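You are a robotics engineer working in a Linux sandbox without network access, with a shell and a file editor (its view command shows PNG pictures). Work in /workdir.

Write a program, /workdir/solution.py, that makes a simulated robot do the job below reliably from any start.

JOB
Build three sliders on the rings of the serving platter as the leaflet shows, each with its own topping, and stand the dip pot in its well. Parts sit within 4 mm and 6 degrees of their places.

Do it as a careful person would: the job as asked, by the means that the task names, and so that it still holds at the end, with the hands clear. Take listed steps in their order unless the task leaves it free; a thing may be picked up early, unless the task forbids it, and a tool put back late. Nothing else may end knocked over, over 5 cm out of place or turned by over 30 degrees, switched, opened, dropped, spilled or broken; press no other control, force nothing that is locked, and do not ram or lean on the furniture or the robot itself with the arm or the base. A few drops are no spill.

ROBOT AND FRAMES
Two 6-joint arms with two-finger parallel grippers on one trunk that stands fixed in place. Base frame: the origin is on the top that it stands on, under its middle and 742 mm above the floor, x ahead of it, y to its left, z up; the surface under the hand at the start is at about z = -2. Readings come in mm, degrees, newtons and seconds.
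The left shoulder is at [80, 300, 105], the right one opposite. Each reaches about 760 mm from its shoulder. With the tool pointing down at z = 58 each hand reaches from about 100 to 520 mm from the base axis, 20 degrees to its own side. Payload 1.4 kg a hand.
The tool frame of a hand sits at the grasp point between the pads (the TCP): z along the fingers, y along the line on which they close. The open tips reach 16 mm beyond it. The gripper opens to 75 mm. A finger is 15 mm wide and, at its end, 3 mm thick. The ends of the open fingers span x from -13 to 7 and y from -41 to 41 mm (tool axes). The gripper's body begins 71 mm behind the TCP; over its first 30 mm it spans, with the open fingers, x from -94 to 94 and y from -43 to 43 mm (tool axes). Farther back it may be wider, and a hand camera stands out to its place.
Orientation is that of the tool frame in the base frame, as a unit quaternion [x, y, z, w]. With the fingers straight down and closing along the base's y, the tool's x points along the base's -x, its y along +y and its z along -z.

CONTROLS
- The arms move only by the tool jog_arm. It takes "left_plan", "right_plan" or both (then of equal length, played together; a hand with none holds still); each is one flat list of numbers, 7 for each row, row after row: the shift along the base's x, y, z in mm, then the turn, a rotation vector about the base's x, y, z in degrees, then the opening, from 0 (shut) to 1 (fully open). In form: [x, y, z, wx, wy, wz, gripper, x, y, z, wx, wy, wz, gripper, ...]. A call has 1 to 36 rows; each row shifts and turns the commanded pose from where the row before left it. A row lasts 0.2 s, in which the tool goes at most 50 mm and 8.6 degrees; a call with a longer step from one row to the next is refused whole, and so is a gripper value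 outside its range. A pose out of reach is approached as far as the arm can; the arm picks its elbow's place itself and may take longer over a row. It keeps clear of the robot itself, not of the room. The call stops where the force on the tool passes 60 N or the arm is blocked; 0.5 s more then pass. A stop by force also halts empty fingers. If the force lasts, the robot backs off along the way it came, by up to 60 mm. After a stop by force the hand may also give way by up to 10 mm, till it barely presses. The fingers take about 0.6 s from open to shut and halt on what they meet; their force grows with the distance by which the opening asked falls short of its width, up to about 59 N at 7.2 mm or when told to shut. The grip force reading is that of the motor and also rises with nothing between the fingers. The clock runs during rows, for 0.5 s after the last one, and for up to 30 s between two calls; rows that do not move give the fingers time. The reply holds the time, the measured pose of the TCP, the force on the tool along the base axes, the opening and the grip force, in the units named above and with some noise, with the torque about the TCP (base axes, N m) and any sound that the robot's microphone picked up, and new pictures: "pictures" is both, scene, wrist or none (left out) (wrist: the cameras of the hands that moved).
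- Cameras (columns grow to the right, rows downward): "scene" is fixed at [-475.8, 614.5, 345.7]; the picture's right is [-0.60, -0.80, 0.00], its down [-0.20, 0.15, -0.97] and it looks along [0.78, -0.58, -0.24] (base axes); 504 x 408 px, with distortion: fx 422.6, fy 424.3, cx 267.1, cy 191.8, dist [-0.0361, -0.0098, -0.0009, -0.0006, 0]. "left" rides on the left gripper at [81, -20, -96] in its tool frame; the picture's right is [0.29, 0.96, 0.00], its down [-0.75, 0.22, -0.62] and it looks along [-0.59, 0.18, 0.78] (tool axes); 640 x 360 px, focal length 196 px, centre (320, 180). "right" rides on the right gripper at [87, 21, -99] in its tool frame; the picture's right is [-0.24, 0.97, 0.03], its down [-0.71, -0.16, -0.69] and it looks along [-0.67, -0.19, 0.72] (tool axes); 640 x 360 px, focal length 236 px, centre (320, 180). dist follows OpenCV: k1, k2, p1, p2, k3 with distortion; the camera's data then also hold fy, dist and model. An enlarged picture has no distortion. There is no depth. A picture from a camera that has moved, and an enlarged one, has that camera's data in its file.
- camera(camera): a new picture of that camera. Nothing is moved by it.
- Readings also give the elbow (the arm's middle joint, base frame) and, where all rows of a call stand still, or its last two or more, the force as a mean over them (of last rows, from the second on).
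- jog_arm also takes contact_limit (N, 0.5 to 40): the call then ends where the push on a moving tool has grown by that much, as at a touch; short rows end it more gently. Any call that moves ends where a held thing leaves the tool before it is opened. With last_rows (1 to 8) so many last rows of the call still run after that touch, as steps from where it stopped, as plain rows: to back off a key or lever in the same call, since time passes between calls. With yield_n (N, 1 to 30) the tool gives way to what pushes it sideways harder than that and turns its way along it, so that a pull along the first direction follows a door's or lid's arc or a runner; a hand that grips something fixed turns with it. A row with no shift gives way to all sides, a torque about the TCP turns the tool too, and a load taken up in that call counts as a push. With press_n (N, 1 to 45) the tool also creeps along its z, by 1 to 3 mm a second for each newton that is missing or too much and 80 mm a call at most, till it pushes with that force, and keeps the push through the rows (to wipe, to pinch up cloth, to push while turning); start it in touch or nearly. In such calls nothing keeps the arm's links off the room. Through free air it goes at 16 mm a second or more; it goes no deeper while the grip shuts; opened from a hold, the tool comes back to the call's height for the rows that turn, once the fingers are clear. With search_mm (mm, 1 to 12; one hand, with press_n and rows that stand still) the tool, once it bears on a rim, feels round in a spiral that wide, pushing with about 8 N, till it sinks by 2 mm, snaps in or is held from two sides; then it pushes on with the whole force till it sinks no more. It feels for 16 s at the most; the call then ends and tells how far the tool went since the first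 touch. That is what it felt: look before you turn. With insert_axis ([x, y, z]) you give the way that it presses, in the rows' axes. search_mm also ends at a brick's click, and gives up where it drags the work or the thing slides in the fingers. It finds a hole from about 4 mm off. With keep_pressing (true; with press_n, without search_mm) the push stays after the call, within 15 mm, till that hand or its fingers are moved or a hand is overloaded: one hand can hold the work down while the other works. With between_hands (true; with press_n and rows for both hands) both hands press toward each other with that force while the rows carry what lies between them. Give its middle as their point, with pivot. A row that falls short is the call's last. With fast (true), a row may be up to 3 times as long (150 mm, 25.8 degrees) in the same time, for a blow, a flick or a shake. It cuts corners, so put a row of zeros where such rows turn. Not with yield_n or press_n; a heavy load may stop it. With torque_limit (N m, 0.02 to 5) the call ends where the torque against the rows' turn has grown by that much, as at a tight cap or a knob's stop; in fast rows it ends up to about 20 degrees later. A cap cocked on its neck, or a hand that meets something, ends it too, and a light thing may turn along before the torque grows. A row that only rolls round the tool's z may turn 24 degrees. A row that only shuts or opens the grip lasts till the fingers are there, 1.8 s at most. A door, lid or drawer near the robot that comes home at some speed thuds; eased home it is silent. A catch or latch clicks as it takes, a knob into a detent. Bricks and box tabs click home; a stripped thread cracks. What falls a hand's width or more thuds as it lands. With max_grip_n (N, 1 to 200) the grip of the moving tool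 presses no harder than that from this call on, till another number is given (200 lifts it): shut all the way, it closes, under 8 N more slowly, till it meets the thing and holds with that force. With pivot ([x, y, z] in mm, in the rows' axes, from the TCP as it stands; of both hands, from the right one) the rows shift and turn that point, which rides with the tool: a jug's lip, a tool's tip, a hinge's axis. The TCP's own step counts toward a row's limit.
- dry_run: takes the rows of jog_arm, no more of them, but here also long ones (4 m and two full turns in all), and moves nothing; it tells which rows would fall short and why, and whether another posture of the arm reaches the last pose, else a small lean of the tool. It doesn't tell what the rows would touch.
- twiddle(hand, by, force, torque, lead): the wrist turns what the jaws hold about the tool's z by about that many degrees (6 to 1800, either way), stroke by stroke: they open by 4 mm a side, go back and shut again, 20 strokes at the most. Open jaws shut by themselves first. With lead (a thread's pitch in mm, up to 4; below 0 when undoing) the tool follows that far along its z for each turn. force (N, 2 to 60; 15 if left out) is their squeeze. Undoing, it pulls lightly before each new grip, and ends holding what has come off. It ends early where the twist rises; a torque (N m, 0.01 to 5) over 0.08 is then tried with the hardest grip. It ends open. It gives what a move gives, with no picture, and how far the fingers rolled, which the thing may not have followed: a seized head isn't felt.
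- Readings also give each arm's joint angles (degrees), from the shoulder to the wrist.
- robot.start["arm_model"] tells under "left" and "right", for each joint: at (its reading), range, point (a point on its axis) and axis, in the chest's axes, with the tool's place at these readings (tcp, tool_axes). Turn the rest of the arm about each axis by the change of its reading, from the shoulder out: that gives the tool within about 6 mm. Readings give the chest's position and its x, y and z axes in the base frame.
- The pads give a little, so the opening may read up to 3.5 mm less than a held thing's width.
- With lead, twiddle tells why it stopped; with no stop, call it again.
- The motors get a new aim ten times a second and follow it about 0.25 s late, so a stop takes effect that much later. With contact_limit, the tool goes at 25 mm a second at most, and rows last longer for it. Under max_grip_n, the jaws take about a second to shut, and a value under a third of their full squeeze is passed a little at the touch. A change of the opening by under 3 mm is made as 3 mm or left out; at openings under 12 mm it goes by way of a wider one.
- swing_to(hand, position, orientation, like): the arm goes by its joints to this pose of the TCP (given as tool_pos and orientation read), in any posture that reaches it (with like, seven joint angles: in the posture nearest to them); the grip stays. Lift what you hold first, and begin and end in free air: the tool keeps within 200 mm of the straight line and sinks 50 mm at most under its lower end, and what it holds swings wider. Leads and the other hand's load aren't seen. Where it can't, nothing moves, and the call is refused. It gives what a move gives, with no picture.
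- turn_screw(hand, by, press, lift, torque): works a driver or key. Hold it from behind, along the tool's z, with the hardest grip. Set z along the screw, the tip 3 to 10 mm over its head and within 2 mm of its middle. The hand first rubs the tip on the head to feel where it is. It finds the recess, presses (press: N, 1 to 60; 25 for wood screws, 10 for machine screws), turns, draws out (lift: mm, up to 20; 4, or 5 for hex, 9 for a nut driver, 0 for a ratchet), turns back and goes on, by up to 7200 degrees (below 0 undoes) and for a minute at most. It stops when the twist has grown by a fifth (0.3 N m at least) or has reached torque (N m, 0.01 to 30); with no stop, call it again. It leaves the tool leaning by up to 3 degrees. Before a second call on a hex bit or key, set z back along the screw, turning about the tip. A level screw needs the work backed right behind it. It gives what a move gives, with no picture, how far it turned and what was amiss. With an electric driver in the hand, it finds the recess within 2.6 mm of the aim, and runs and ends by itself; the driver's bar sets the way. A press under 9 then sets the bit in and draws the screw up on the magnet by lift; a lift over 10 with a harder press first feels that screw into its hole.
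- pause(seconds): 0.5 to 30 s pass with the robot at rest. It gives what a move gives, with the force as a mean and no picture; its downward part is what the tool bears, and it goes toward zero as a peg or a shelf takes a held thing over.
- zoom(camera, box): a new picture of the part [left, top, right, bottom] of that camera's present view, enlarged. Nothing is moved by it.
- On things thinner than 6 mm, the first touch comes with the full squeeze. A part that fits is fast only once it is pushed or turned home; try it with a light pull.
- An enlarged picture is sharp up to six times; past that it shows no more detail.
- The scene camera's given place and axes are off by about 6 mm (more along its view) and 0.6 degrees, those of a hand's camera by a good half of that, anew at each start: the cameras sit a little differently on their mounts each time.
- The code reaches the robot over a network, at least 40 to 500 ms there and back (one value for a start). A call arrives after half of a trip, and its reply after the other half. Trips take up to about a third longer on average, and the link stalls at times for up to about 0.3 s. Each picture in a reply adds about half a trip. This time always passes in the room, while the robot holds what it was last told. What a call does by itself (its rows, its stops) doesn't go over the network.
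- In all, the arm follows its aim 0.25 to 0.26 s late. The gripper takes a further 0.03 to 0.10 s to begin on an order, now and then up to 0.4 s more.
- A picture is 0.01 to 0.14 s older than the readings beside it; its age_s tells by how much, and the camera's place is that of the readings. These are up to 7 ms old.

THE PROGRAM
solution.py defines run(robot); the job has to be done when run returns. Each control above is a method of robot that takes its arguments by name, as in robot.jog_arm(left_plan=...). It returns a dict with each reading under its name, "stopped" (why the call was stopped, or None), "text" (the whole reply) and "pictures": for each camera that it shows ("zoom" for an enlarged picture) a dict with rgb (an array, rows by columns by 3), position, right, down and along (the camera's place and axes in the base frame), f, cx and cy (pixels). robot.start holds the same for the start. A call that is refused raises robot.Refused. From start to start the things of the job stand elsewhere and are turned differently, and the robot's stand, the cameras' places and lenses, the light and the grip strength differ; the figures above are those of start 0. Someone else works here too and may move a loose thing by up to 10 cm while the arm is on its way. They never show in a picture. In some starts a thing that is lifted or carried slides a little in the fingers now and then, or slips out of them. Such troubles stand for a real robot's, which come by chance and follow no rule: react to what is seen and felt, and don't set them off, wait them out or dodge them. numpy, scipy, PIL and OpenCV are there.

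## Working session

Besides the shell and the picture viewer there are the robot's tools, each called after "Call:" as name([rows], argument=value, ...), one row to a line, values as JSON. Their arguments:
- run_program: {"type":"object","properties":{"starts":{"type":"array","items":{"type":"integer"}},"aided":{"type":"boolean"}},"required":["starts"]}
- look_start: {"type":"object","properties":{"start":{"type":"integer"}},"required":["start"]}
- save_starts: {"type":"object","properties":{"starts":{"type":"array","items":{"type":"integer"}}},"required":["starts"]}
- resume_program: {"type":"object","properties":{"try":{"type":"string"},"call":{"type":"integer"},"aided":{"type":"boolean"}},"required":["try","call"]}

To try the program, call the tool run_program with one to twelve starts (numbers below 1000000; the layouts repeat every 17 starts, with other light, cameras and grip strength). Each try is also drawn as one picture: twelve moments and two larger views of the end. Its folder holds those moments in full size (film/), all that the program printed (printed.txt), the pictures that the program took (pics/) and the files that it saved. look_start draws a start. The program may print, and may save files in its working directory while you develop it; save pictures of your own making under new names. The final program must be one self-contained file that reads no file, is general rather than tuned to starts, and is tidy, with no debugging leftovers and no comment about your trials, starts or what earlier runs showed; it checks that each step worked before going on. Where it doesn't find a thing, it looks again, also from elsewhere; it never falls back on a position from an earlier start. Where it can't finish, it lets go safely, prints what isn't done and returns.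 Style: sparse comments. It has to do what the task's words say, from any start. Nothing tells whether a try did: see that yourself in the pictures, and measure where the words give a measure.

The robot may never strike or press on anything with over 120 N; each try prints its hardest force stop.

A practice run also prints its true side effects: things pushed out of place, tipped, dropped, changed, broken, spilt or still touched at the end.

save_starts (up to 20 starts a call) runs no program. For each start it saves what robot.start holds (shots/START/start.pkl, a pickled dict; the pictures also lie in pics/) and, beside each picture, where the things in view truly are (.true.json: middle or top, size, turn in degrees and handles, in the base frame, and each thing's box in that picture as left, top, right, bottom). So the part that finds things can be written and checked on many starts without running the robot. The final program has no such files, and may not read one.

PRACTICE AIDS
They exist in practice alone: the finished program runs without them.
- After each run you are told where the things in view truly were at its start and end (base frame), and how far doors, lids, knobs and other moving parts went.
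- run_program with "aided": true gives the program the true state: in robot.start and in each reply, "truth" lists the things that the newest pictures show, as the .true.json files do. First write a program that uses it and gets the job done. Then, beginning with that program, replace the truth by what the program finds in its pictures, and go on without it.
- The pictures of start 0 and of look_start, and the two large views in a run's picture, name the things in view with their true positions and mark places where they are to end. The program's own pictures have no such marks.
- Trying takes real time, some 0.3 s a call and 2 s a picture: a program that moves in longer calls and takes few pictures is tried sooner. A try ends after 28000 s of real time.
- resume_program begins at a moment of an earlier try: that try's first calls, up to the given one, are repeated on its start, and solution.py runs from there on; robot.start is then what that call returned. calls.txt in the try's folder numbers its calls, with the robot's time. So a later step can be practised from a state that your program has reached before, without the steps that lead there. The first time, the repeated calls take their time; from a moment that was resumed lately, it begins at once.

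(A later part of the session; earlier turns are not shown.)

```bash
cd /workdir && cat dev/src/c_arm.py dev/src/d_scene.py
```

```text
class Arm:
    """Kinematics of one arm, its latest readings, and the errors that separate them from the truth."""

    # Expected errors: joint zeros, joint gains, sag with reach, base shift and turn, tool shift and turn.
    SPREAD = np.r_[np.array([.7, .9, .7, 2.5, 2.5, 2.5, .15, .3, .3, .3, .5, .15, .3, .3]) * DEG,
                   9, 7, 4, np.array([.6, .9, .3]) * DEG, 1, 1, 1, np.full(3, .4 * DEG)]

    def __init__(self, name, start):
        model, chest, real = start['arm_model'][name], np.array(start['chest position']), [0, 1, 3, 4, 5, 6]
        self.name, self.side = name, 1 if name == 'left' else -1
        self.limits = ((np.array(model['range']) - np.array(model['at'])[:, None]) * DEG)[real]
        self.points = np.array(model['point'])[real] + chest
        self.axes = np.array([a / norm(a) for a in np.array(model['axis'])[real]])
        self.tcp, self.tool = model['tcp'] + chest, rot(rotvec(np.array(model['tool_axes']).T))
        self.base = self.points[0] * [1, 1, 0]
        self.wrist = self.points[5] + self.axes[5] * ((self.points[4] - self.points[5]) @ self.axes[5])
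        self.errors, self.slack = np.zeros(len(self.SPREAD)), np.zeros(6)
        self.opening, self.held, self.last_view = 75., None, None
        self.read(start)
        view = View(start['pictures'][name])
        self.stated_eye, self.eye_axes = (view.p - self.p) @ self.R, self.R.T @ view.R
        self.eye = self.stated_eye

    def read(self, reply):
        self.p = np.array(reply[self.name + '_tool_pos'], float)
        self.R = Rotation.from_quat(reply[self.name + '_orientation']).as_matrix()
        self.width = reply[self.name + '_grip_width']

    def joints(self, p, R):
        """Joint angles, counted from those at the start, and how many degrees they stay within their limits."""
        turn = R @ self.tool.T
        wrist, rest = p + turn @ (self.wrist - self.tcp) - self.base, self.wrist - self.base
        swing = np.arctan2(wrist[1], wrist[0]) - np.arctan2(rest[1], rest[0])
        back, across = rot(-swing * UP), self.axes[1]
        plane = np.cross(across, UP) - 1j * UP
        roll_axis = back @ turn @ self.axes[5]
        yaw = np.arcsin(self.axes[5] @ across) - np.arcsin(np.clip(roll_axis @ across, -1, 1))
        pitch = np.angle((roll_axis @ plane) / (self.axes[5] @ plane))
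        roll = rotvec((rot(pitch * across) @ rot(yaw * self.axes[4])).T @ back @ turn) @ self.axes[5]
        upper, fore, hand = np.diff([*self.points[1:4], self.wrist], axis=0) @ plane
        span = (back @ wrist + self.base - self.points[1]) @ plane - hand * np.exp(1j * pitch)
        cosine = (abs(span) ** 2 - abs(upper) ** 2 - abs(fore) ** 2) / (2 * abs(upper * fore))
        bend = np.arccos(np.clip(cosine, -1, 1))
        elbow = bend - np.angle(fore / upper)
        shoulder = np.angle(span / (upper + fore * np.exp(1j * elbow)))
        q = np.array([swing * self.axes[0, 2], shoulder, elbow, pitch - shoulder - elbow, yaw, roll])
        read_and_true = np.array([q, q + self.errors[:6]])
        margin = np.minimum(read_and_true - self.limits[:, 0], self.limits[:, 1] - read_and_true).min()
        return q, min(margin, bend - 22 * DEG) / DEG

    def locate(self, q, slack):
        """The hand's true pose at these joint angles, and how it depends on the errors."""
        e = self.errors
        blend = np.hstack([np.eye(6), np.diag(q), q[1] * np.eye(6)[:, 2:4]])
        R = rot(e[17:20])
        t = self.base + e[14:17] - R @ self.base
        points, axes = [], []
        for point, axis, angle in zip(self.points, self.axes, q + blend @ e[:14]):
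            points.append(R @ point + t)
            axes.append(R @ axis)
            R = R @ rot(angle * axis)
            t = points[-1] - R @ point
        p, R = R @ (self.tcp + self.tool @ e[20:23]) + t, R @ self.tool @ rot(e[23:26])
        by_joint = np.vstack([np.cross(axes, p - points).T, np.transpose(axes)])
        return p + slack[:3], rot(slack[3:]) @ R, np.hstack([by_joint @ blend, lever(p - self.base), twice(R)])

    def pose(self):
        return self.locate(self.joints(self.p, self.R)[0], self.slack)[:2]

    def reading_for(self, p, R):
        """What the arm reads when the hand truly is at this pose, and the joints' margin there."""
        read_p, read_R = p, R
        for _ in range(4):
            q, margin = self.joints(read_p, read_R)
            true_p, true_R, _ = self.locate(q, self.slack)
            read_p, read_R = read_p + p - true_p, R @ true_R.T @ read_R
        return read_p, read_R, margin

    def reading_within_reach(self, p, R):
        """The reading for this pose, with the fingers leaning outward as far as the joints need it."""
        axis = rot(self.bearing(p) * DEG * UP) @ [0, -DEG, 0]
        readings = (self.reading_for(p, rot(tilt * axis) @ R) for tilt in range(0, 25, 2))
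        return next((reading for reading in readings if reading[2] > 1), self.reading_for(p, R))[:2]

    def nudge(self, shift):
        """A row that shifts the hand and leaves the wrist joints, which have the most play, as they are."""
        J = self.locate(self.joints(self.p, self.R)[0], self.slack)[2][:, :3]
        return np.r_[shift, J[3:] @ solve(J[:3], shift) / DEG]

    def bearing(self, p):
        return np.arctan2(p[1] - self.base[1], p[0] - self.base[0]) / DEG

    def station(self, outward, reach, z, tilt=0):
        bearing = self.side * outward
        return self.base + rot(bearing * DEG * UP) @ [reach, 0, z], attitude(bearing, tilt)


def attitude(yaw, tilt):
    """Fingers down, closing level, their tips leaning by tilt toward the direction yaw."""
    return rot(yaw * DEG * UP) @ rot([0, -tilt * DEG, 0]) @ DOWN


class Thing:
    """A part, by the middle of its foot, or the platter. Its height is rest @ (table, tray floor, size)."""

    def __init__(self, kind, p, R, rest):
        self.kind, self.p, self.R, self.rest = kind, p, R, rest


ON_TABLE, ON_TRAY = np.array([1., 0., 0.]), np.array([1., 1., 0.])


def on_platter(height=0.):
    return np.array([1., 0., BOARD_HEIGHT + height])


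class Scene:
    """What the cameras have seen, and the estimate that explains it best."""

    # Table height, tray floor, common size; then for each kind its own size and the bias of its edges in pixels.
    USUAL = np.r_[-4, TRAY_FLOOR, 1, np.zeros(2 * len(KINDS))]
    SPREAD = np.r_[8, 0.3, 0.06, [0.01, 0.3] * len(KINDS)]

    def __init__(self, arms):
        self.arms, self.views, self.parts, self.platter, self.rims = arms, [], [], None, []
        self.common = self.USUAL.copy()

    @property
    def size(self):
        return self.common[2]

    def level(self, rest):
        return rest @ self.common[:3]

    def spot(self, point):
        return self.platter.p + self.size * self.platter.R @ point

    def top(self, part):
        return (part.p + self.size * CLOUD[part.kind] @ part.R.T)[:, 2].max()

    def covered(self, part):
        return any(apart(other.p, part.p) < 25 and other.p[2] > part.p[2] + 4 for other in self.parts)

    def add(self, arm, picture):
        view = View(picture)
        R = view.R @ arm.eye_axes.T
        view.q = arm.joints(view.p - R @ arm.stated_eye, R)[0]
        view.arm, view.width, view.slack, view.seen = arm, arm.width, np.zeros(6), {}
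        if arm.last_view:
            view.slack, view.seen, arm.last_view.seen = arm.last_view.slack, arm.last_view.seen, {}
        self.aim(view)
        self.mask(view)
        self.views.append(view)
        arm.last_view = view
        return view

    @staticmethod
    def aim(view):
        view.hand_p, view.hand_R, by_errors = view.arm.locate(view.q, view.slack)
        view.p, view.R = view.hand_p + view.hand_R @ view.arm.eye, view.hand_R @ view.arm.eye_axes
        return by_errors

    def mask(self, view):
        view.cover[:] = 0
        order = sorted(self.parts, key=lambda t: t.p[2] - apart(t.p, view.p))
        view.rank = {part: i + 1 for i, part in enumerate(order)}
        for part in order:
            view.hide(part.p + self.size * CLOUD[part.kind] @ part.R.T, view.rank[part])
        held = view.arm.held
        if held:
            view.hide(view.hand_p + (held.p + self.size * CLOUD[held.part.kind] @ held.R.T) @ view.hand_R.T, 200)
        for sections in (finger(view.width, -1), finger(view.width, 1)):
            for pair in zip(sections, sections[1:]):
                view.hide(view.hand_p + np.vstack(pair) @ view.hand_R.T, 255)

    @staticmethod
    def sighting(view, found):
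        """A fit in the camera's frame, with the errors that averaging over edge points does not remove."""
        d = (found.p - view.p) @ view.R
        information = twice(view.R.T) @ found.information @ twice(view.R)
        if found.kind == 'platter':
            noise, depth = np.diag([0.1] * 3 + [0.002] * 3) ** 2, 0.002
        else:
            noise, depth = np.diag([0.25 + 0.3 * norm(d) / view.f] * 3 + [0.03] * 3) ** 2, 0.008
            axis = found.R[:, 2] @ view.R
            noise[3:, 3:] += 100 * np.outer(axis, axis)
        noise[:3, :3] += depth ** 2 * np.outer(d, d)
        return SimpleNamespace(kind=found.kind, d=d / found.size, R=view.R.T @ found.R, shown=found.shown, f=view.f,
                               weight=solve(np.eye(6) + information @ noise, information),
                               trust=200 if found.kind == 'platter' and found.match > 0.85 else 20)

    def sighted(self, view, sighting):
        """The pose that one sighting gives, and how its place depends on the common values."""
        factor = np.zeros(len(self.common))
        factor[2] = 1
        if sighting.kind in KINDS:
            i = 3 + 2 * KINDS.index(sighting.kind)
            factor[i:i + 2] = 1, sighting.d[2] / sighting.f / RADIUS[sighting.kind]
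        ray = view.R @ sighting.d
        return view.p + ray * (factor @ self.common), view.R @ sighting.R, np.outer(ray, factor)

    def adjust(self, rounds=2):
        """Robust least squares over the common values, the arms' errors, the things and each view's slack."""
        views = [view for view in self.views if view.seen]
        things = list(dict.fromkeys(thing for view in views for thing in view.seen))
        ends = np.cumsum([0, len(self.common)] + [len(Arm.SPREAD)] * 2 + [6] * len(things))
        index = {key: slice(a, b) for key, a, b in zip([self, *self.arms, *things], ends, ends[1:])}
        n, stiff = ends[-1], np.repeat([0.5, 0.2 * DEG], 3) ** -2
        for _ in range(rounds):
            H, b, slacks = np.zeros((n, n)), np.zeros(n), []
            prior = np.r_[self.SPREAD, Arm.SPREAD, Arm.SPREAD] ** -2
            H[np.diag_indices(n)] = np.r_[prior, np.tile([1e-4] * 3 + [1.] * 3, len(things))]
            b[:len(prior)] = -prior * np.concatenate([self.common - self.USUAL] + [a.errors for a in self.arms])
            for thing in things:
                if thing.rest is not None:
                    i = index[thing].start
                    columns = [0, 1, 2, i + 2, i + 3, i + 4]
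                    J = np.hstack([np.outer([-1, 0, 0], thing.rest), np.eye(3)])
                    w = np.array([0.15, 0.001, 0.001]) ** -2
                    H[np.ix_(columns, columns)] += J.T * w @ J
                    b[columns] -= J.T * w @ [thing.p[2] - self.level(thing.rest), -thing.R[1, 2], thing.R[0, 2]]
            for view in views:
                by_errors = self.aim(view)
                columns = np.r_[(index[self], index[view.arm], *(index[thing] for thing in view.seen))]
                m, own = len(columns), np.eye(6 * len(view.seen))
                rows, weighted, misses = [], [], []
                for k, (thing, sighting) in enumerate(view.seen.items()):
                    p, R, by_common = self.sighted(view, sighting)
                    turn = rotvec(R @ thing.R.T) if thing.kind == 'platter' else skew(thing.R[:, 2]) @ R[:, 2]
                    miss, by_hand = np.concatenate([p - thing.p, turn]), lever(p - view.hand_p)
                    rows.append(np.hstack([np.vstack([by_common, 0 * by_common]), by_hand @ by_errors,
                                           -own[6 * k:6 * k + 6], by_hand]))
                    weighted.append(sighting.weight @ rows[-1] / (1 + miss @ sighting.weight @ miss / sighting.trust))
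                    misses.append(miss)
                A, c = np.vstack(rows).T @ np.vstack(weighted), -np.concatenate(misses) @ np.vstack(weighted)
                slack = solve(A[m:, m:] + np.diag(stiff), np.column_stack([A[m:, :m], c[m:] - stiff * view.slack]))
                H[np.ix_(columns, columns)] += A[:m, :m] - A[:m, m:] @ slack[:, :m]
                b[columns] += c[:m] - A[:m, m:] @ slack[:, m]
                slacks.append((columns, slack))
            x = solve(H, b)
            self.common += x[index[self]]
            for arm in self.arms:
                arm.errors += x[index[arm]]
            for thing in things:
                thing.p, thing.R = thing.p + x[index[thing]][:3], rot(x[index[thing]][3:]) @ thing.R
            for view, (columns, slack) in zip(views, slacks):
                view.slack = view.slack + slack[:, -1] - slack[:, :-1] @ x[columns]
        for view in self.views:
            self.aim(view)

    def detect(self, view, kinds, z, tilt=3., expected=()):
        """Things of these kinds that stand at about height z: the best fit and the likeness to each kind."""
        centre = view.p + view.R[:, 2] * 150
        spots = list(circles(view, z + 14, centre, 300, np.arange(21, 39, 1.5), 0.42)[:20])
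        if 'dip pot' in kinds:
            spots += list(circles(view, z + 35, centre, 300, np.arange(20, 30, 1.5), 0.42)[:20])
        detections = []
        for spot in spots:
            fits, scores = {}, {}
            for kind in kinds if spot[2] < z + 20 else ['dip pot']:
                foot = z + (BOARD_HEIGHT - TRAY_FLOOR) * (kind == 'ring')
                height = foot + {'ring': 0, 'dip pot': 34, 'bottom bun': 14, 'top bun': 12}.get(kind, 8)
                p = view.p + (spot - view.p) * (view.p[2] - height) / (view.p[2] - spot[2])
                guess = SimpleNamespace(kind=kind, p=np.r_[p[:2], foot], R=np.eye(3), size=self.size, match=1)
                if likeness(view, guess) > 0.01:
                    found = fit(view, kind, guess.p, guess.R, self.size, 12., tilt)
                    if found and found.shown > 0.55 and abs(found.p[2] - foot) < 0.15 * norm(p - view.p):
                        fits[kind], scores[kind] = found, likeness(view, found)
            if scores and max(scores.values()) > 0.25:
                best = max(scores, key=lambda kind: scores[kind] * (1.3 if kind in expected else 1))
                detections.append((fits[best], scores))
        detections.sort(key=lambda d: -max(d[1].values()) * d[0].match)
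        return [d for i, d in enumerate(detections) if all(apart(d[0].p, e[0].p) > 35 for e in detections[:i])]

    def take_stock(self):
        """Builds the map from all views so far. Gives the names of what is still missing."""
        self.parts, self.platter, entries = [], None, []
        for view in self.views:
            self.mask(view)
            if not hasattr(view, 'detections'):
                view.detections = [(self.sighting(view, found), scores)
                                   for found, scores in self.detect(view, KINDS + ['ring'], self.level(ON_TRAY))]
            entries += [(view, *detection) for detection in view.detections]
        entries.sort(key=lambda e: norm(e[1].d) / max(e[2].values()))
        for gate in (0, 18, 25, 30, 30):
            votes = {}
            for view in self.views:
                view.seen = {}
            for view, sighting, scores in entries:
                rest = on_platter() if sighting.kind == 'ring' else ON_TRAY
                ray = view.R @ sighting.d
                p = view.p + ray * ((self.level(rest) - view.p[2]) / ray[2] if gate else self.size)
                thing = min(votes, key=lambda t: apart(t.p, p), default=None)
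                if thing is None or apart(thing.p, p) >= gate:
                    thing = Thing(sighting.kind, p, np.eye(3), rest)
                    votes[thing] = dict.fromkeys(KINDS + ['ring'], 0.)
                if thing.kind == sighting.kind:
                    view.seen[thing] = sighting
                for kind, score in scores.items():
                    votes[thing][kind] += score ** 2 * min(1, (260 / norm(sighting.d)) ** 2)
            self.adjust(5)
        self.votes = votes  #D
        rings = [t for t in votes if max(votes[t], key=votes[t].get) == 'ring']
        self.platter = self.find_platter([ring.p for ring in rings], self.views)
        others = [t for t in votes if t not in rings and (self.platter is None or self.outside(t.p) > 0)]
        others.sort(key=lambda t: -max(votes[t].values()))
        others = [t for i, t in enumerate(others) if all(apart(t.p, stronger.p) > 45 for stronger in others[:i])]
        table = np.array([[votes[t][kind] for kind in KIT] for t in others]).reshape(-1, len(KIT))
        missing = list(KIT)
        for i, j in zip(*linear_sum_assignment(table, maximize=True)):
            if table[i, j] > max(0.6, 0.4 * table[i].max()):
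                self.parts.append(Thing(KIT[j], others[i].p, np.eye(3), ON_TRAY))
                missing.remove(KIT[j])
        for _ in range(2):
            for view in self.views:
                self.mask(view)
                view.seen = {}
                self.track(view, self.landmarks())
            self.adjust(4)
        return missing + ['platter'] * (self.platter is None)

    def find_platter(self, rings, views):
        guesses = []
        for (a, b), (i, j) in product(combinations(rings, 2), product(range(3), repeat=2)):
            if i != j and abs(apart(a, b) / apart(RINGS[i], RINGS[j]) / self.size - 1) < 0.1:
                d = (b - a) * np.sign(j - i)
                R = rot(np.arctan2(d[1], d[0]) * UP)
                p = (a + b - self.size * R @ (RINGS[i] + RINGS[j])) / 2
                if all(apart(p, guess.p) > 20 for guess in guesses):
                    guesses.append(Thing('platter', np.r_[p[:2], self.level(on_platter())], R, on_platter()))
        evidence = {}
        for guess in guesses:
            fits = [fit(view, 'platter', guess.p, guess.R, self.size, 8.) for view in views]
            if any(found and found.match > 0.65 and found.shown > 0.4 for found in fits):
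                evidence[guess] = sum(found.evidence for found in fits if found)
        print('platter evidence', np.round(sorted(evidence.values())))  #D
        return max(evidence, key=evidence.get, default=None)

    def find_trays(self):
        """Fits a rim round the parts on either side of the platter."""
        for side in (-1, 1):
            anchors = {part: part.p for part in self.parts if side * (part.p[1] - self.platter.p[1]) > 0}
            if not anchors:
                continue
            P = np.array(list(anchors.values()))
            middle, t = np.r_[P.mean(0)[:2], self.common[0] + TRAY_RIM - 1], np.arange(-260, 261, 2.)
            X = middle + np.stack(np.broadcast_arrays(t[None], t[:, None], 0), -1)
            edges, total = 0, 1e-3
            for view in self.views:
                u = view.project(X)
                weight = view.sees(u, 0) * ((X - view.p) @ view.R[:, 2] > 50) * (250 / norm(X - view.p, axis=2)) ** 4
                edges, total = edges + directions(view.sample(u), 0.03) @ [1, 1j] * weight, total + weight
            best = 0, None
            for angle in np.arange(180) * DEG:
                R, aligned = rot(angle * UP), np.real(edges / total * np.exp(-2j * angle))
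                turned = cv2.warpAffine(aligned, cv2.getRotationMatrix2D((130, 130), angle / DEG, 1), aligned.shape)
                low, high = ((P - middle) @ R).min(0) - 20, ((P - middle) @ R).max(0) + 20
                lines = [gaussian_filter1d(image[(t > low[k]) & (t < high[k])].mean(0), 1.5)
                         for k, image in ((1, turned), (0, -turned.T))]
                for half in np.outer(np.arange(0.88, 1.1, 0.01), TRAY):
                    scores = np.array([np.interp([t - h, t + h], t, line).sum(0) * (t - h < a) * (t + h > b)
                                       for line, h, a, b in zip(lines, half, low, high)])
                    if scores.max(1).sum() > best[0]:
                        best = scores.max(1).sum(), (middle + R[:, :2] @ t[scores.argmax(1)], R, half)
            print('tray', round(best[0], 2), best[1][0], best[1][2] * 2, rotvec(best[1][1])[2] / DEG)  #D
            if best[0] > 1.5:
                self.rims.append((anchors, *best[1]))

    def trays(self):
        """Middle, axes and half size of each tray. They follow their parts as the map is refined."""
        for anchors, middle, R, half in self.rims:
            yield middle + np.median([part.p - p for part, p in anchors.items()], 0), R, half

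    def track(self, view, things):
        """Fits things of the map in a view. Gives those that should be in plain sight and are not."""
        absent = []
        for thing in things:
            distance, rank = norm(thing.p - view.p), view.rank.get(thing, 0)
            view.seen.pop(thing, None)
            if distance > 400:
                continue
            stacked = thing.kind not in ('platter', 'dip pot') and thing.rest is not None and thing.rest[2] > 0
            if stacked or thing.rest is ON_TRAY or thing is self.platter:
                found = fit(view, thing.kind, thing.p, thing.R, self.size, 8., 0.3 if stacked else 1.5, rank, stacked)
            else:
                found = fit_leaning(view, thing.kind, thing.p, thing.R, self.size, rank)
            if found and (found.shown > 0.45 or thing is self.platter):
                if confirmed(view, found, rank):
                    view.seen[thing] = self.sighting(view, found)
                elif distance < 280 and (found.match < 0.4 if thing is self.platter else found.shown > 0.6):
                    absent.append(thing)
        return absent

    def landmarks(self):
        """What is followed from view to view. Layers of a stack look too much alike from the side."""
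        parts = [part for part in self.parts if part.rest is ON_TRAY and not self.covered(part)]
        return parts + [self.platter] * bool(self.platter)

    def forget(self, thing):
        """The thing has moved: its earlier sightings go on serving the arms' calibration only."""
        former = copy(thing)
        for view in self.views:
            if thing in view.seen:
                view.seen[former] = view.seen.pop(thing)

    def missing(self):
        kinds = list(KIT)
        for part in self.parts + [arm.held.part for arm in self.arms if arm.held]:
            kinds.remove(part.kind)
        return kinds

    def update(self, view, things):
        """Takes a new view in, following things that have shifted. Gives those that are gone."""
        absent = self.track(view, things)
        self.adjust()
        for thing in [thing for thing in things if thing in view.seen and view.seen[thing].shown > 0.6]:
            p = self.sighted(view, view.seen[thing])[0]
            distance = norm(p - view.p)
            if norm(np.cross(p - thing.p, p - view.p)) > (1 + distance / 100) * distance:
                print('   shifted', thing.kind, p - thing.p, round(distance))  #D
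                sighting = view.seen.pop(thing)
                if distance < 260:
                    self.forget(thing)
                    view.seen[thing], thing.p = sighting, p
                self.adjust()
        view.arm.slack = view.slack
        return absent

    def outside(self, X):
        """How far points are outside the platter's footprint."""
        return (abs((X - self.platter.p) @ self.platter.R) - self.size * BOARD)[..., :2].max(-1)

    def find_rest(self, view, part):
        """Takes a stray part to lie flat on what is under it, unless the view fits clearly better with a lean."""
        on_tray = any((abs((part.p - middle) @ R) - half)[:2].max() < 0 for middle, R, half in self.trays())
        rest = on_platter() if self.outside(part.p) < 0 else ON_TRAY if on_tray else ON_TABLE
        if under := [HEIGHT[other.kind] for other in self.parts if other is not part and apart(other.p, part.p) < 22]:
            rest = rest + sum(under) * UP
        p, rank = np.r_[part.p[:2], self.level(rest)], view.rank[part]
        flat = fit(view, part.kind, p, np.eye(3), self.size, 14., 0.3, rank, True)
        free = fit_leaning(view, part.kind, part.p, part.R, self.size, rank)
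        print('   rest', rest, flat and (round(flat.match, 2), flat.p - p), free and (round(free.match, 2), free.p - p, free.R[:2, 2] / DEG))  #D
        if flat and free and flat.match > max(0.8, free.match - 0.08) and abs(flat.p[2] - p[2]) < 3.5:
            self.forget(part)
            part.p, part.R, part.rest = flat.p, np.eye(3), rest

    def explained(self, view, found):
        """Whether a fit is only a known part mistaken for another, or lies where it would be hidden."""
        middle = found.p + HEIGHT[found.kind] / 2 * found.R[:, 2]
        for part in self.parts:
            top = self.top(part)
            heights = np.array([(part.p[2] + top) / 2, top, middle[2]])
            misses = apart(view.p + np.outer(heights - view.p[2], middle - view.p) / (middle[2] - view.p[2]), part.p)
            if (part.kind == found.kind and misses[0] < 14) or (middle[2] < top + 2 and any(misses < [22, 22, 35])):
                return True
        floor = on_platter() if self.outside(found.p) < -15 else ON_TABLE
        return found.p[2] < self.level(floor) - 11

    def discover(self, view, kinds):
        """A part of one of these kinds that is not on the map, at whatever height it lies."""
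        best, part = 0.6, None
        highest = max([self.top(p) for p in self.parts if p.kind != 'dip pot'] + [self.level(on_platter())])
        for z in np.arange(self.level(ON_TRAY), highest + 10, 16):
            for found, scores in self.detect(view, KINDS, z, 10., kinds):
                score = scores[found.kind] * (0.5 + found.match / 2) * (found.kind in kinds)
                if score > best and found.p[2] < highest + 15 and not self.explained(view, found):
                    best, part = score, Thing(found.kind, found.p, found.R, None)
        return part
```

```bash
cd /workdir && sed -n 55,140p dev/src/f_job.py; cat dev/inject.py
```

```text
                break
            height = max(gap / 2 - 1, 0.6 * above) + 0.7 * min(off, 2)
            shift = np.r_[miss[:2], min(height - gap, 0)] if gap > 0 else 2.5 * UP
            overshot = gap > 0 and miss[:2] @ last < -0.4 * last @ last
            shift = shift / max(2 if overshot else 1, norm(shift) / 8)
            self.jog({arm: [arm.nudge(shift)]}, rest=0)
            last, aim = miss[:2] * (off > 1), aim + shift[2]
        return False

    def travel(self, arm, p, R):
        """Up, over and down to a pose. False if the held part is lost on the way."""
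        start_p, start_R = arm.pose()
        height = self.planner.travel_height(arm, p, R)
        legs = [(np.r_[p[:2], max(height, p[2])], R)]
        if start_p[2] < height - 3:
            legs.insert(0, (np.r_[start_p[:2], height + 2], start_R))
        if p[2] < height - 3:
            legs.append((p, R))
        for pose in legs:
            for _ in range(3):
                stopped = self.move({arm: pose}, 28. if arm.held else 42.)['stopped']
                print('      travel', pose[0], arm.pose()[0] - pose[0], arm.width)  #D
                if arm.held and not self.holding(arm):
                    return False
                if norm(arm.pose()[0] - pose[0]) < 8:
                    break
                if stopped and 'left the tool' not in stopped:
                    raise Unfinished(f'the {arm.name} arm is blocked')
        return True

    def park(self, arm):
        p, R = arm.station(*PARKED)
        if norm(arm.pose()[0] - p) > 30:
            self.travel(arm, p, R)

    def make_room(self, arm):
        self.park(self.arms[arm is self.arms[0]])
        self.active = arm

    # Looking

    def close_up(self, arm, point):
        """An enlarged picture round a point of the tool frame."""
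        view = View(self.robot.start['pictures'][arm.name])
        view.p, view.R = arm.eye, arm.eye_axes
        half = np.array([16, 9]) * round(view.f / 26)
        middle = np.clip(view.project(point), half, view.cover.shape[::-1] - half).astype(int)
        return self.robot.zoom(camera=arm.name, box=np.r_[middle - half, middle + half].tolist())['pictures']['zoom']

    def look(self, arm):
        """Takes a picture and brings the map up to date with it."""
        scene = self.scene
        view = scene.add(arm, self.robot.camera(camera=arm.name)['pictures'][arm.name])
        view.absent = scene.update(view, scene.landmarks())
        print('   look', len(scene.views), [t.kind[:3] for t in view.seen], 'absent', [t.kind for t in view.absent], view.slack[:3], round(scene.size, 4))  #D
        for part in view.absent:
            if part in scene.parts and (found := scene.discover(view, [part.kind])):
                print('   moved', part.kind, part.p, found.p)  #D
                scene.parts[scene.parts.index(part)] = found
        for old in scene.views[:-1]:
            old.image = old.cover = None
        return view

    def inspect(self, arm, part):
        """Measures a part in a close view. False if it has moved; one that is not there goes off the map."""
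        scene, before, (p, R) = self.scene, part.p, arm.pose()
        if part not in scene.parts:
            return False
        view = scene.add(arm, self.close_up(arm, (part.p + HEIGHT[part.kind] / 2 * UP - p) @ R))
        if part.rest is None and part.kind != 'dip pot':
            scene.find_rest(view, part)
        scene.update(view, [part])
        print('   inspect', len(scene.views), part.kind, part in view.seen, part.p - before, view.slack[:3])  #D
        if part not in view.seen:
            scene.parts.remove(part)
        elif part.kind == 'dip pot' and scene.sighted(view, view.seen[part])[1][2, 2] < np.cos(4.5 * DEG):
            part.rest = None
            scene.adjust()
        return part in view.seen and apart(part.p, before) < 10

    def calibrate_cameras(self):
        views = {arm: [] for arm in self.arms}
        for station in reversed(SURVEY):
            self.move({arm: arm.station(*station) for arm in self.arms}, rest=2)
            for arm in self.arms:
                view = View(self.close_up(arm, TIPS))


# ---- development: provoked faults ----
_rng = np.random.default_rng()
_put, _jog, _S = Job.put, Job.jog, dict(pot=1, drop=False, drops=0, platter=_rng.random() < 0.4)
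def _put2(self, plan, point):
    kind = plan.part.kind
    if _S['platter']:
        _S['platter'] = False; P = self.scene.platter; self.scene.forget(P); a = _rng.random() * 6.28
        d = _rng.uniform(20, 80) * np.array([np.cos(a), np.sin(a), 0]); P.p, P.R = P.p + d, rot(_rng.uniform(-.3, .3) * UP) @ P.R
        print('   !! INJECT platter', d)
    elif kind == 'dip pot' and _S['pot'] and plan.stop is None:
        _S['pot'] -= 1; a = _rng.random() * 6.28; d = _rng.uniform(3.5, 7) * np.array([np.cos(a), np.sin(a), 0])
        print('   !! INJECT pot', d)
        settle = self.settle
        self.settle = lambda arm, pt, target, across, above: settle(arm, pt, target + d + 4 * UP * (across > .9), across, above)
        try: return _put(self, plan, point)
        finally: del self.settle
    _S['drop'] = kind != 'dip pot' and _S['drops'] < 4 and _rng.random() < 0.3
    return _put(self, plan, point)
def _jog2(self, steps, rest=1, **options):
    (arm, rows), = list(steps.items())[:1]
    if _S['drop'] and arm.held and rows and norm(np.sum(rows, 0)[:2]) > 80:
        _S['drop'] = False; _S['drops'] += 1; k = _rng.integers(len(rows) // 4, len(rows))
        reply = _jog(self, {arm: rows[:k + 1]}, 1)
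        arm.opening = 75.; _jog(self, {arm: []}, 3); arm.opening = 0.; _jog(self, {arm: []}, 16)
        print('   !! INJECT drop at', arm.pose()[0], (arm.pose()[0] - self.scene.platter.p) @ self.scene.platter.R)
        return {**reply, 'stopped': 'the held thing left the tool'}
    return _jog(self, steps, rest, **options)
Job.put, Job.jog = _put2, _jog2
```

```bash
cd /workdir && cat dev/src/b_vision.py; cat dev/logger.py
```

```text
class View:
    """A hand camera's picture, with the camera's pose and a map of what hides what."""

    def __init__(self, picture):
        self.image = picture['rgb'].astype(np.float32)
        self.f, self.centre = picture['f'], np.array([picture['cx'], picture['cy']]) - 0.5
        self.p = np.array(picture['position'], float)
        self.R = rot(rotvec(np.column_stack([picture['right'], picture['down'], picture['along']])))
        self.cover = np.zeros(self.image.shape[:2], np.uint8)

    def project(self, X):
        d = (X - self.p) @ self.R
        return self.centre + self.f * d[..., :2] / np.maximum(d[..., 2:], 5.)

    def sample(self, u, image=None):
        u = np.float32(u)
        return cv2.remap(self.image if image is None else image, u[..., 0], u[..., 1], cv2.INTER_LINEAR,
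                         borderMode=cv2.BORDER_REPLICATE)

    def sees(self, u, rank=200):
        u = np.float32(u)
        return cv2.remap(self.cover, u[..., 0], u[..., 1], cv2.INTER_NEAREST,
                         borderValue=255).reshape(u.shape[:-1]) <= rank

    def hide(self, X, rank):
        if ((X - self.p) @ self.R[:, 2]).min() > 10:
            hull = cv2.convexHull(np.int32(np.rint(self.project(X))))
            cv2.fillConvexPoly(self.cover, hull, rank)
            cv2.polylines(self.cover, [hull], True, rank, int(self.f / 70))


def tones(rgb):
    v = np.log(rgb + 12)
    return np.stack([np.log(rgb.mean(-1) + 12), v[..., 0] - v[..., 1], v[..., 1] - v[..., 2]], -1)


def directions(rgb, faint):
    """Per pixel, the direction of its edge as a doubled angle, near unit length where the edge is not faint."""
    smooth = cv2.GaussianBlur(tones(rgb), (0, 0), 1) * np.float32([1, 2.5, 2.5])
    gx, gy = cv2.Sobel(smooth, -1, 1, 0) / 8, cv2.Sobel(smooth, -1, 0, 1) / 8
    a, b = (gx * gx - gy * gy).sum(-1), (2 * gx * gy).sum(-1)
    return np.dstack([a, b]) / (np.hypot(a, b) + faint ** 2)[..., None]


def circles(view, z, centre, half, radii, least):
    """Centres of round outlines on a level plane, best first."""
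    cell = 2.
    t = np.arange(-half, half + 1, cell)
    X = np.stack(np.broadcast_arrays(centre[0] + t[None], centre[1] + t[:, None], z), -1)
    u = view.project(X)
    free = np.float32(view.sees(u))
    a, b = directions(view.sample(u), 0.03).transpose(2, 0, 1) * free
    n = int(max(radii) / cell) + 4
    y, x = np.mgrid[-n:n + 1, -n:n + 1] * cell
    angle, best = 2 * np.arctan2(y, x), 0
    for radius in radii:
        k = np.exp(-0.5 * ((np.hypot(x, y) - radius) / 1.6) ** 2)
        k /= k.sum()
        score = cv2.filter2D(a, -1, k * np.cos(angle)) + cv2.filter2D(b, -1, k * np.sin(angle))
        best = np.maximum(best, score / np.maximum(cv2.filter2D(free, -1, k), 0.75))
    peaks = (best >= cv2.dilate(best, np.ones((19, 19)))) & (best > least)
    return X[peaks][np.argsort(-best[peaks])]


def outline(view, kind, p, R, size):
    """Points, tangents and types of the edges that a thing shows, in its own frame."""
    eye = solve(R, view.p - p) / size
    if kind == 'ring':
        edges = [(*circle(RING_RADIUS, 0, 48), 'line')]
    elif kind == 'platter':
        P, T = circle(1, 0, 48)
        edges = [(c + RING_RADIUS * P, T, 'line') for c in RINGS] + [(WELL + WELL_RADIUS * P, T, 'wood')]
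        corners = BOARD * [[-1, -1, 0], [1, -1, 0], [1, 1, 0], [-1, 1, 0]]
        for a, b in zip(corners, np.roll(corners, -1, 0)):
            t = np.linspace(0.04, 0.96, int(norm(b - a) / 12))[:, None]
            edges.append((a + t * (b - a), (b - a) / 300 + 0 * t, 'wood'))
    else:
        P = CLOUD[kind]
        u = view.project(p + size * P @ R.T)
        hull = cv2.convexHull(np.float32(u), returnPoints=False)[:, 0]
        hull = np.r_[hull, hull[0]]
        way = np.r_[0, np.cumsum(norm(np.diff(u[hull], axis=0), axis=1))]
        t = (np.arange(72) / 72 + [[-0.006], [0], [0.006]]) % 1 * way[-1]
        before, here, after = np.stack([np.interp(t, way, P[hull, k]) for k in range(3)], -1)
        edges = [(here, (after - before) / 2, 'step' if kind == 'dip pot' else 'colour')]
        if kind in RIM:
            radius, z = RIM[kind]
            Q, T = circle(radius, z, 64)
            shown = (Q[:, :2] @ eye[:2] > radius * (radius + 0.25 * norm(eye))) | (kind == 'onion')
            if kind == 'dip pot':
                drop = (eye[2] - SAUCE[1]) / max(eye[2] - z, 1)
                shown = norm((eye + (Q - eye) * drop)[:, :2], axis=1) < SAUCE[0]
                S = circle(*SAUCE, 64)[0]
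                inside = norm((eye + (S - eye) / drop)[:, :2], axis=1) < radius
                edges.append((S[inside], T[inside], 'colour'))
            edges.append((Q[shown], T[shown], 'step'))
    return (np.vstack([e[0] for e in edges]), np.vstack([e[1] for e in edges]),
            np.concatenate([np.full(len(e[0]), e[2]) for e in edges]))


def edge_strength(view, u, normal, types, step, count, width):
    """Edge strength across an outline, plain and as a share between 0 and 1."""
    at = u[:, None] + (np.arange(-count - 8, count + 9) * step[:, None])[..., None] * normal[:, None]
    side = (normal[:, ::-1] * [1, -1] * width[:, None])[:, None]
    strip = np.mean([view.sample(at + k * side) for k in (-1, -0.5, 0, 0.5, 1)], 0)
    mean = gaussian_filter1d(strip, 3, axis=1) + 12
    level = norm(mean, axis=2)
    change = 4 * gaussian_filter1d(strip, 1.6, axis=1, order=1)
    grey = (change * mean).sum(2) / level
    # Shadows change brightness alone, so food is outlined mostly by its change of hue.
    hue = np.maximum((change ** 2).sum(2) - grey ** 2, 0)
    edge = np.sqrt(9 * hue + (np.where(types == 'colour', 0.3, 1)[:, None] * grey) ** 2)
    light = gaussian_filter1d(strip.sum(2), 2, axis=1)
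    flanks = np.roll(light, 8, 1), np.roll(light, -8, 1)
    ridge = (light - sum(flanks) / 2) * (light - np.maximum(*flanks) > 0.5 * abs(flanks[0] - flanks[1]))
    plain = np.where((types == 'line')[:, None], ridge, edge)
    return plain[:, 8:-8], (plain ** 2 / (plain ** 2 + (0.25 * level) ** 2))[:, 8:-8]


def fit(view, kind, p, R, size, reach=4., tilt=1.5, rank=200, keep_height=False):
    """Moves a thing's outline onto the edges near it. Gives None if too little of it is in view."""
    p0, R0 = p, R
    axes, depth = lean(p - view.p), reach
    if keep_height:
        axes[:, :2], depth = np.eye(3, 2), 2.5
    prior = np.eye(6) / (tilt * DEG) ** 2
    prior[:3, :3] = inv(axes * np.array([reach, reach, 1.4 * depth]) ** 2 @ axes.T)
    prior[3:, 3:] += 1e6 * np.outer(R[:, 2], R[:, 2]) * (kind != 'platter')
    for stage, tolerance in enumerate([reach] + [3.] * (2 if tilt > 5 else 0) + [1.2 if keep_height else 2., 1.2, 0.8]):
        P, T, types = outline(view, kind, p, R, size)
        X, T = p + size * P @ R.T, T @ R.T
        u, d = view.project(X), (X - view.p) @ view.R
        n = (view.project(X + T) - view.project(X - T))[:, ::-1] * [1, -1]
        n /= norm(n, axis=1)[:, None] + 1e-9
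        shown = view.sees(u + 2.5 * n, rank) & view.sees(u - 2.5 * n, rank) & (d[:, 2] > 30)
        if shown.sum() < 20:
            return None
        X, u, d, n, types = X[shown], u[shown], d[shown], n[shown], types[shown]
        g = np.column_stack([n, -(n * d[:, :2]).sum(1) / d[:, 2]]) * (view.f / d[:, 2:]) @ view.R.T
        px = norm(g, axis=1)
        step, count, rows = np.maximum(0.3 * px, 0.5), int(5 * tolerance + 4), np.arange(len(u))
        plain, share = edge_strength(view, u, n, types, step, count, 1.2 * px)
        if stage == 0:
            t = np.linspace(-reach, reach, 2 * int(reach) + 1)
            shifts = np.stack(np.meshgrid(t, t, np.linspace(-depth, depth, 7)), -1).reshape(-1, 3) @ axes.T
            k = np.clip(np.rint(shifts @ g.T / step).astype(int) + count, 0, 2 * count)
            p = p + shifts[np.argmax(share[rows, k].mean(1) - 0.02 * (shifts @ prior[:3, :3] * shifts).sum(1))]
            continue
        offset = np.arange(-count, count + 1) * step[:, None]
        limit = tolerance * np.maximum(px, 1.2)
        share[:, 1:-1] *= (plain[:, 1:-1] > plain[:, :-2]) & (plain[:, 1:-1] >= plain[:, 2:])
        k = 1 + (share * np.exp(-0.5 * (offset / limit[:, None] / 1.5) ** 2))[:, 1:-1].argmax(1)
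        a, b, c = plain[rows, k - 1], plain[rows, k], plain[rows, k + 1]
        found = offset[rows, k] + step * np.clip(0.5 * (a - c) / np.minimum(a - 2 * b + c, -1e-9), -1, 1)
        weight = share[rows, k] * np.where(types == 'wood', 0.15, 1) / (0.4 ** 2 + (0.35 * px) ** 2)
        J = np.hstack([g, np.cross(X - p, g)])
        pull, x = prior @ np.r_[p - p0, rotvec(R @ inv(R0))], np.zeros(6)
        for _ in range(5):
            w = weight / (1 + ((found - J @ x) / limit / 0.7) ** 2) ** 2
            information = J.T @ (w[:, None] * J)
            x = solve(information + prior, J.T @ (w * found) - pull)
        p, R = p + x[:3], rot(x[3:]) @ R
    on_edge = (abs(found - J @ x) < 1.3 * limit) & (share[rows, k] > 0.2)
    return SimpleNamespace(kind=kind, p=p, R=R, size=size, information=information, shown=shown.mean(),
                           points=u + found[:, None] * n, on_edge=on_edge,  #D
                           match=on_edge.mean(), evidence=share[rows, k] @ on_edge)


def fit_leaning(view, kind, p, R, size, rank=200):
    """The best fit for a part that may lean, begun from several leans about its top."""
    turns = [rot(np.array([x, y, 0]) * 9 * DEG) for x, y in ((0, 0), (1, 0), (-1, 0), (0, 1), (0, -1))]
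    top = size * HEIGHT[kind] * R[:, 2]
    fits = [fit(view, kind, p + top - turn @ top, turn @ R, size, 8., 10., rank) for turn in turns]
    return max(filter(None, fits), key=lambda found: found.evidence, default=None)


def oddity(view, found, rank=200):
    """How far the colour of a part's top and of its light and dark specks is from that of its kind, in spreads."""
    radii = np.arange(3, 20, 2.)
    z = {'dip pot': 32 + 0 * radii, 'top bun': 28 - radii ** 2 / 85}.get(found.kind, HEIGHT[found.kind] + 0 * radii)
    P = np.vstack([circle(r, h, int(3 * r))[0] for r, h in zip(radii, z)])
    u = view.project(found.p + found.size * P @ found.R.T)
    u = u[view.sees(u, rank)]
    if len(u) < 120:
        return np.inf
    rgb = view.sample(u[None])[0]
    ground, colour = median_filter(rgb, (7, 1)), np.median(rgb, 0)
    dark, light = np.log(abs(np.percentile((rgb - ground) / (ground[:, :1] + 12), [6, 94], 0)) + 0.02)
    vivid = norm(tones(colour)[1:])
    features = np.array([np.log(colour[0] + 12), vivid / (0.4 + vivid), np.arcsinh(colour @ [1, -2, 1] / 40),
                         dark[0], light[1:].mean() - dark[0], light[0] - light[1]])
    mean, spread = LOOKS[found.kind]
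    return norm((features - mean) / spread)


def likeness(view, found, rank=200):
    """Between 0 and 1: how well outline and colours agree with the kind that was fitted."""
    if found is None:
        return 0.
    shape = np.clip((found.match - 0.4) / 0.45, 0, 1)
    if found.kind == 'platter':
        return shape

    def band(radius, z):
        u = view.project(found.p + found.size * circle(radius, z, 48)[0] @ found.R.T)
        return np.median(tones(view.sample(u[None])[0]), 0)

    if found.kind == 'ring':
        return shape * (norm(band(18, 0) - band(41, 0)) < 0.4)
    if found.kind == 'dip pot':
        shape *= np.clip((band(8, 32)[1] - band(25, 33)[1]) / 0.45, 0.1, 1)
    return shape / (1 + (oddity(view, found, rank) / 4.2) ** 6)


def confirmed(view, found, rank=200):
    """Whether a thing is where it was expected. Unlike likeness(), this puts up with shadow and glare."""
    if found is None or found.match < 0.55:
        return False
    return found.kind == 'platter' or (found.match > 0.85 and found.shown > 0.6) or oddity(view, found, rank) < 5.5


def fingertips(views, width):
    """How far the camera sits from its stated place, from the open tips in views given in the tool frame."""
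    view, edges = views[0], np.mean([directions(view.image, 0.05) for view in views], 0)
    tips, seen, scores = [], [], []
    for side in (-1, 1):
        X = finger(width, side)[:2].reshape(-1, 3)
        u = view.project(X)
        hull = cv2.convexHull(np.float32(u), returnPoints=False)[:, 0]
        points, expected = [], []
        for a, b in zip(hull, np.roll(hull, -1)):
            if min(a, b) < 4:
                d = u[b] - u[a]
                count, angle = 16 if max(a, b) > 3 else int(norm(d) / 2) + 1, 2 * np.arctan2(-d[0], d[1])
                points += [u[a] + (i + 0.5) / count * d for i in range(count)]
                expected += [(np.cos(angle), np.sin(angle))] * count
        best = np.zeros(2)
        for t in (np.arange(-40., 41), np.linspace(-1, 1, 17)):
            shifts = best + np.stack(np.meshgrid(t, t), -1).reshape(-1, 2)
            score = (view.sample(np.array(points) + shifts[:, None], edges) * expected).sum(2).mean(1)
            best = shifts[score.argmax()]
        tips.append(X[:4].mean(0))
        seen.append(view.project(tips[-1]) + best)
        scores.append(score.max())
    result = least_squares(lambda d: (view.project(np.array(tips) - d) - seen).ravel(), np.zeros(3))
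    print('      tip residual', result.fun, np.round(scores, 2).tolist())  #D
    return result.x, min(scores) * (abs(result.fun).max() < 5 and norm(result.x) < 22)




# ---- development logger ----
import pickle as _pk, traceback as _tb
_LOG = []
np.set_printoptions(precision=1, suppress=True, linewidth=200)
_run = run
class _Spy:
    def __init__(s, r):
        s._r = r; s.start = r.start; s.Refused = r.Refused; s._keep('start', {}, r.start)
    def _keep(s, n, kw, r):
        d = dict(r); d['pictures'] = {c: {a: b for a, b in p.items() if a != 'rgb'} for c, p in r.get('pictures', {}).items()}
        _LOG.append((n, kw, d))
    def __getattr__(s, n):
        f = getattr(s._r, n)
        def g(**kw):
            try: r = f(**kw)
            except s.Refused as e:
                _LOG.append((n, kw, {'refused': str(e), 'pictures': {}})); raise
            s._keep(n, kw, r); return r
        return g
_SNAP = []
_update = Scene.update
def _upd(self, view, things):
    pre = (view.p, view.R, [(t.kind, t.p, t.R) for t in self.parts])
    r = _update(self, view, things); h = view.arm.held
    _SNAP.append(dict(n=len(self.views), call=len(_LOG) - 1, arm=view.arm.name, p=view.p, R=view.R, hand_p=view.hand_p, hand_R=view.hand_R, width=view.width, common=self.common.copy(), pre=pre,
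        parts=[(t.kind, t.p, t.R, t.rest, t in view.seen) for t in self.parts], platter=(self.platter.p, self.platter.R), held=h and (h.part.kind, h.p, h.R, h.size)))
    return r
Scene.update = _upd
def run(robot):
    import contextlib
    with open('out.txt', 'w') as f, contextlib.redirect_stdout(f):
        try: _run(_Spy(robot))
        except Exception: print(_tb.format_exc())
    _pk.dump(_SNAP, open('snap.pkl', 'wb'))
    _pk.dump(_LOG, open('log.pkl', 'wb'))
    print([l for l in open('out.txt').read().split('\n') if l[:1] not in (' ', '')][-1][:120])
```

```bash
cd /workdir && ls runs | tail -5; grep -n -E "PLAN|found|rest |!!|width|placed|inspect|Stopped" runs/028_start214/out.txt | tail -48 | cut -c1-190; cat dev/tr.py
```

```text
027_start212
028_start213
028_start214
028_start215
028_start229
401:PLAN onion [ -0.1 -31.4  30. ] right [ 225.3 -456.3    1.3] tilt 0 turn -10 cost 0.0 None
405:   inspect 175 onion True [-0.2 -0.   0. ] [0.2 0.4 0.3]
406:   inspect 176 onion True [-0.2 -0.3 -0.1] [0.3 0.3 0.2]
408:   inspect 177 onion True [-0.  -0.  -0.1] [0.1 0.1 0.2]
411:   width onion 0.1
426:   inspect 185 onion True [-0.2  0.3  0.1] [-0.1  0.5 -0.3]
427:   placed onion (array([-0.4,  0.8,  0.1]), array([ 0. , -0.2]))
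428:PLAN top bun [-98.7 -31.4  40. ] right [ 348.5 -371.3    1. ] tilt 0 turn 0 cost 0.0 None
432:   inspect 187 top bun True [ 0.  -0.2 -0. ] [-0.3  0.5 -0. ]
433:   inspect 188 top bun True [ 0. -0. -0.] [-0.2  0.1  0.1]
435:   inspect 189 top bun True [-0.  -0.1 -0.1] [-0.1  0.4  0.1]
438:   width top bun -7.7
442:   !! stopped in row 20 (right hand): the held thing left the tool; the commanded pose is now the measured one []
444:   placed top bun None
447:   found top bun [223.5 -74.1  29.1] [-0.1  0.1  1. ]
448:PLAN top bun [-98.7 -31.4  40. ] left [223.5 -74.1  29.1] tilt 0 turn 50 cost 1.2 None
452:   rest [ 1.  0. 18.] (np.float64(0.64), array([ 3.3, -0.2, -2. ])) (np.float64(1.0), array([ 2.1, -3.3, 15.8]), array([-25.9,  22.3]))
453:   inspect 194 top bun True [ 1.8 -3.1  3.4] [0.6 0.5 0.3]
454:   rest [ 1.  0. 18.] (np.float64(0.53), array([-1.9, -5.5, -0.8])) (np.float64(1.0), array([ 1.3, -0.2, 17.4]), array([-37. ,  18.6]))
455:   inspect 195 top bun True [0.1 0.  0.6] [-0.3 -0.  -0.1]
460:   rest [ 1.  0. 18.] (np.float64(0.52), array([-8.8, -0.4,  1.2])) (np.float64(1.0), array([-3.6,  2.1, 18.5]), array([-34.2,  34.7]))
461:   inspect 196 top bun False [-0. -0.  0.] [0. 0. 0.]
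465:   found top bun [222.3 -75.   35.4] [-0.3 -0.   1. ]
466:PLAN top bun [-98.7 -31.4  40. ] left [222.3 -75.   35.4] tilt 0 turn 40 cost 0.8 None
470:   rest [ 1.  0. 18.] (np.float64(0.63), array([ 6. , -1.9,  2.5])) (np.float64(1.0), array([ 3.2,  0.5, 15.8]), array([-30.2,  -4.2]))
471:   inspect 199 top bun True [ 2.6  0.8 -3. ] [0.3 0.4 0.3]
472:   rest [ 1.  0. 18.] (np.float64(0.63), array([2.9, 1.5, 2. ])) (np.float64(0.98), array([ 3.6, -0.9, 16.8]), array([-38.8,  -5. ]))
473:   inspect 200 top bun True [ 0.6 -0.2  0.4] [-0.5  0.1 -0. ]
480:   rest [ 1.  0. 18.] (np.float64(0.62), array([10.5, -3.8, -0.8])) (np.float64(0.95), array([ 0.3,  4.9, 16.5]), array([-34.5,  -6.9]))
481:   inspect 201 top bun True [-0.1  0.8 -0.7] [-0.  -0.9 -0.1]
485:   width top bun -15.7
501:   inspect 209 top bun True [1.6 3.9 0.2] [-1.2  0.   0.4]
502:   placed top bun (array([-0.4,  4.9,  0.1]), array([0.1, 0.1]))
503:PLAN top bun [-98.7 -31.4  40. ] left [173.2 -44.9  59.1] tilt 0 turn 0 cost 0.0 None
508:   inspect 211 top bun True [-0.5 -0.1 -0. ] [-0.1  0.7  0.2]
509:   inspect 212 top bun True [-0.1 -0.2  0. ] [0.2 0.3 0.1]
511:   inspect 213 top bun True [-0.1 -0.2 -0. ] [0.1 0.6 0.1]
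515:   width top bun -14.1
528:   inspect 221 top bun True [-0.6 -1.3  0.1] [-0.3 -0.4  0.2]
529:   placed top bun (array([-0.9, -0.8,  0.1]), array([0. , 0.1]))
530:PLAN onion [ -0.1 -31.4  30. ] right [270.9 -82.3  48.4] tilt 0 turn 0 cost 0.0 None
535:   inspect 223 onion True [ 6.6  2.5 -0. ] [ 0.2 -0.4  0.1]
536:   inspect 224 onion True [ 0.4 -0.2  0. ] [-0.5  0.4  0. ]
539:   inspect 225 onion True [ 0.  0. -0.] [-0.1 -0.1  0. ]
543:   width onion -0.1
555:   inspect 233 onion True [0.5 0.8 0.1] [ 0.5 -0.  -0.3]
556:   placed onion (array([0.1, 1.6, 0.1]), array([-0.1, -0. ]))
557:Stopped: there is no way to carry the tomato to its place. Not in place: tomato, top bun, top bun
# tr.py RUN x y [radius]: truth over time of things near x,y
import sys,pickle,numpy as np
d=sys.argv[1];L=pickle.load(open(d+'/log.pkl','rb'));SN={s['call']:s['n'] for s in pickle.load(open(d+'/snap.pkl','rb'))};c=np.array(sys.argv[2:4],float);last=None
for i,(n,kw,r) in enumerate(L):
    if r['pictures'] and r.get('truth'):
        b=[(t['name'][:3],[int(v) for v in t['centre']],t['tilt']) for t in r['truth'] if 'centre' in t and np.linalg.norm(t['centre'][:2]-c)<float((sys.argv+[30])[4])]
        if b and b!=last:print('call',i,'look',SN.get(i),*b);last=b
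```

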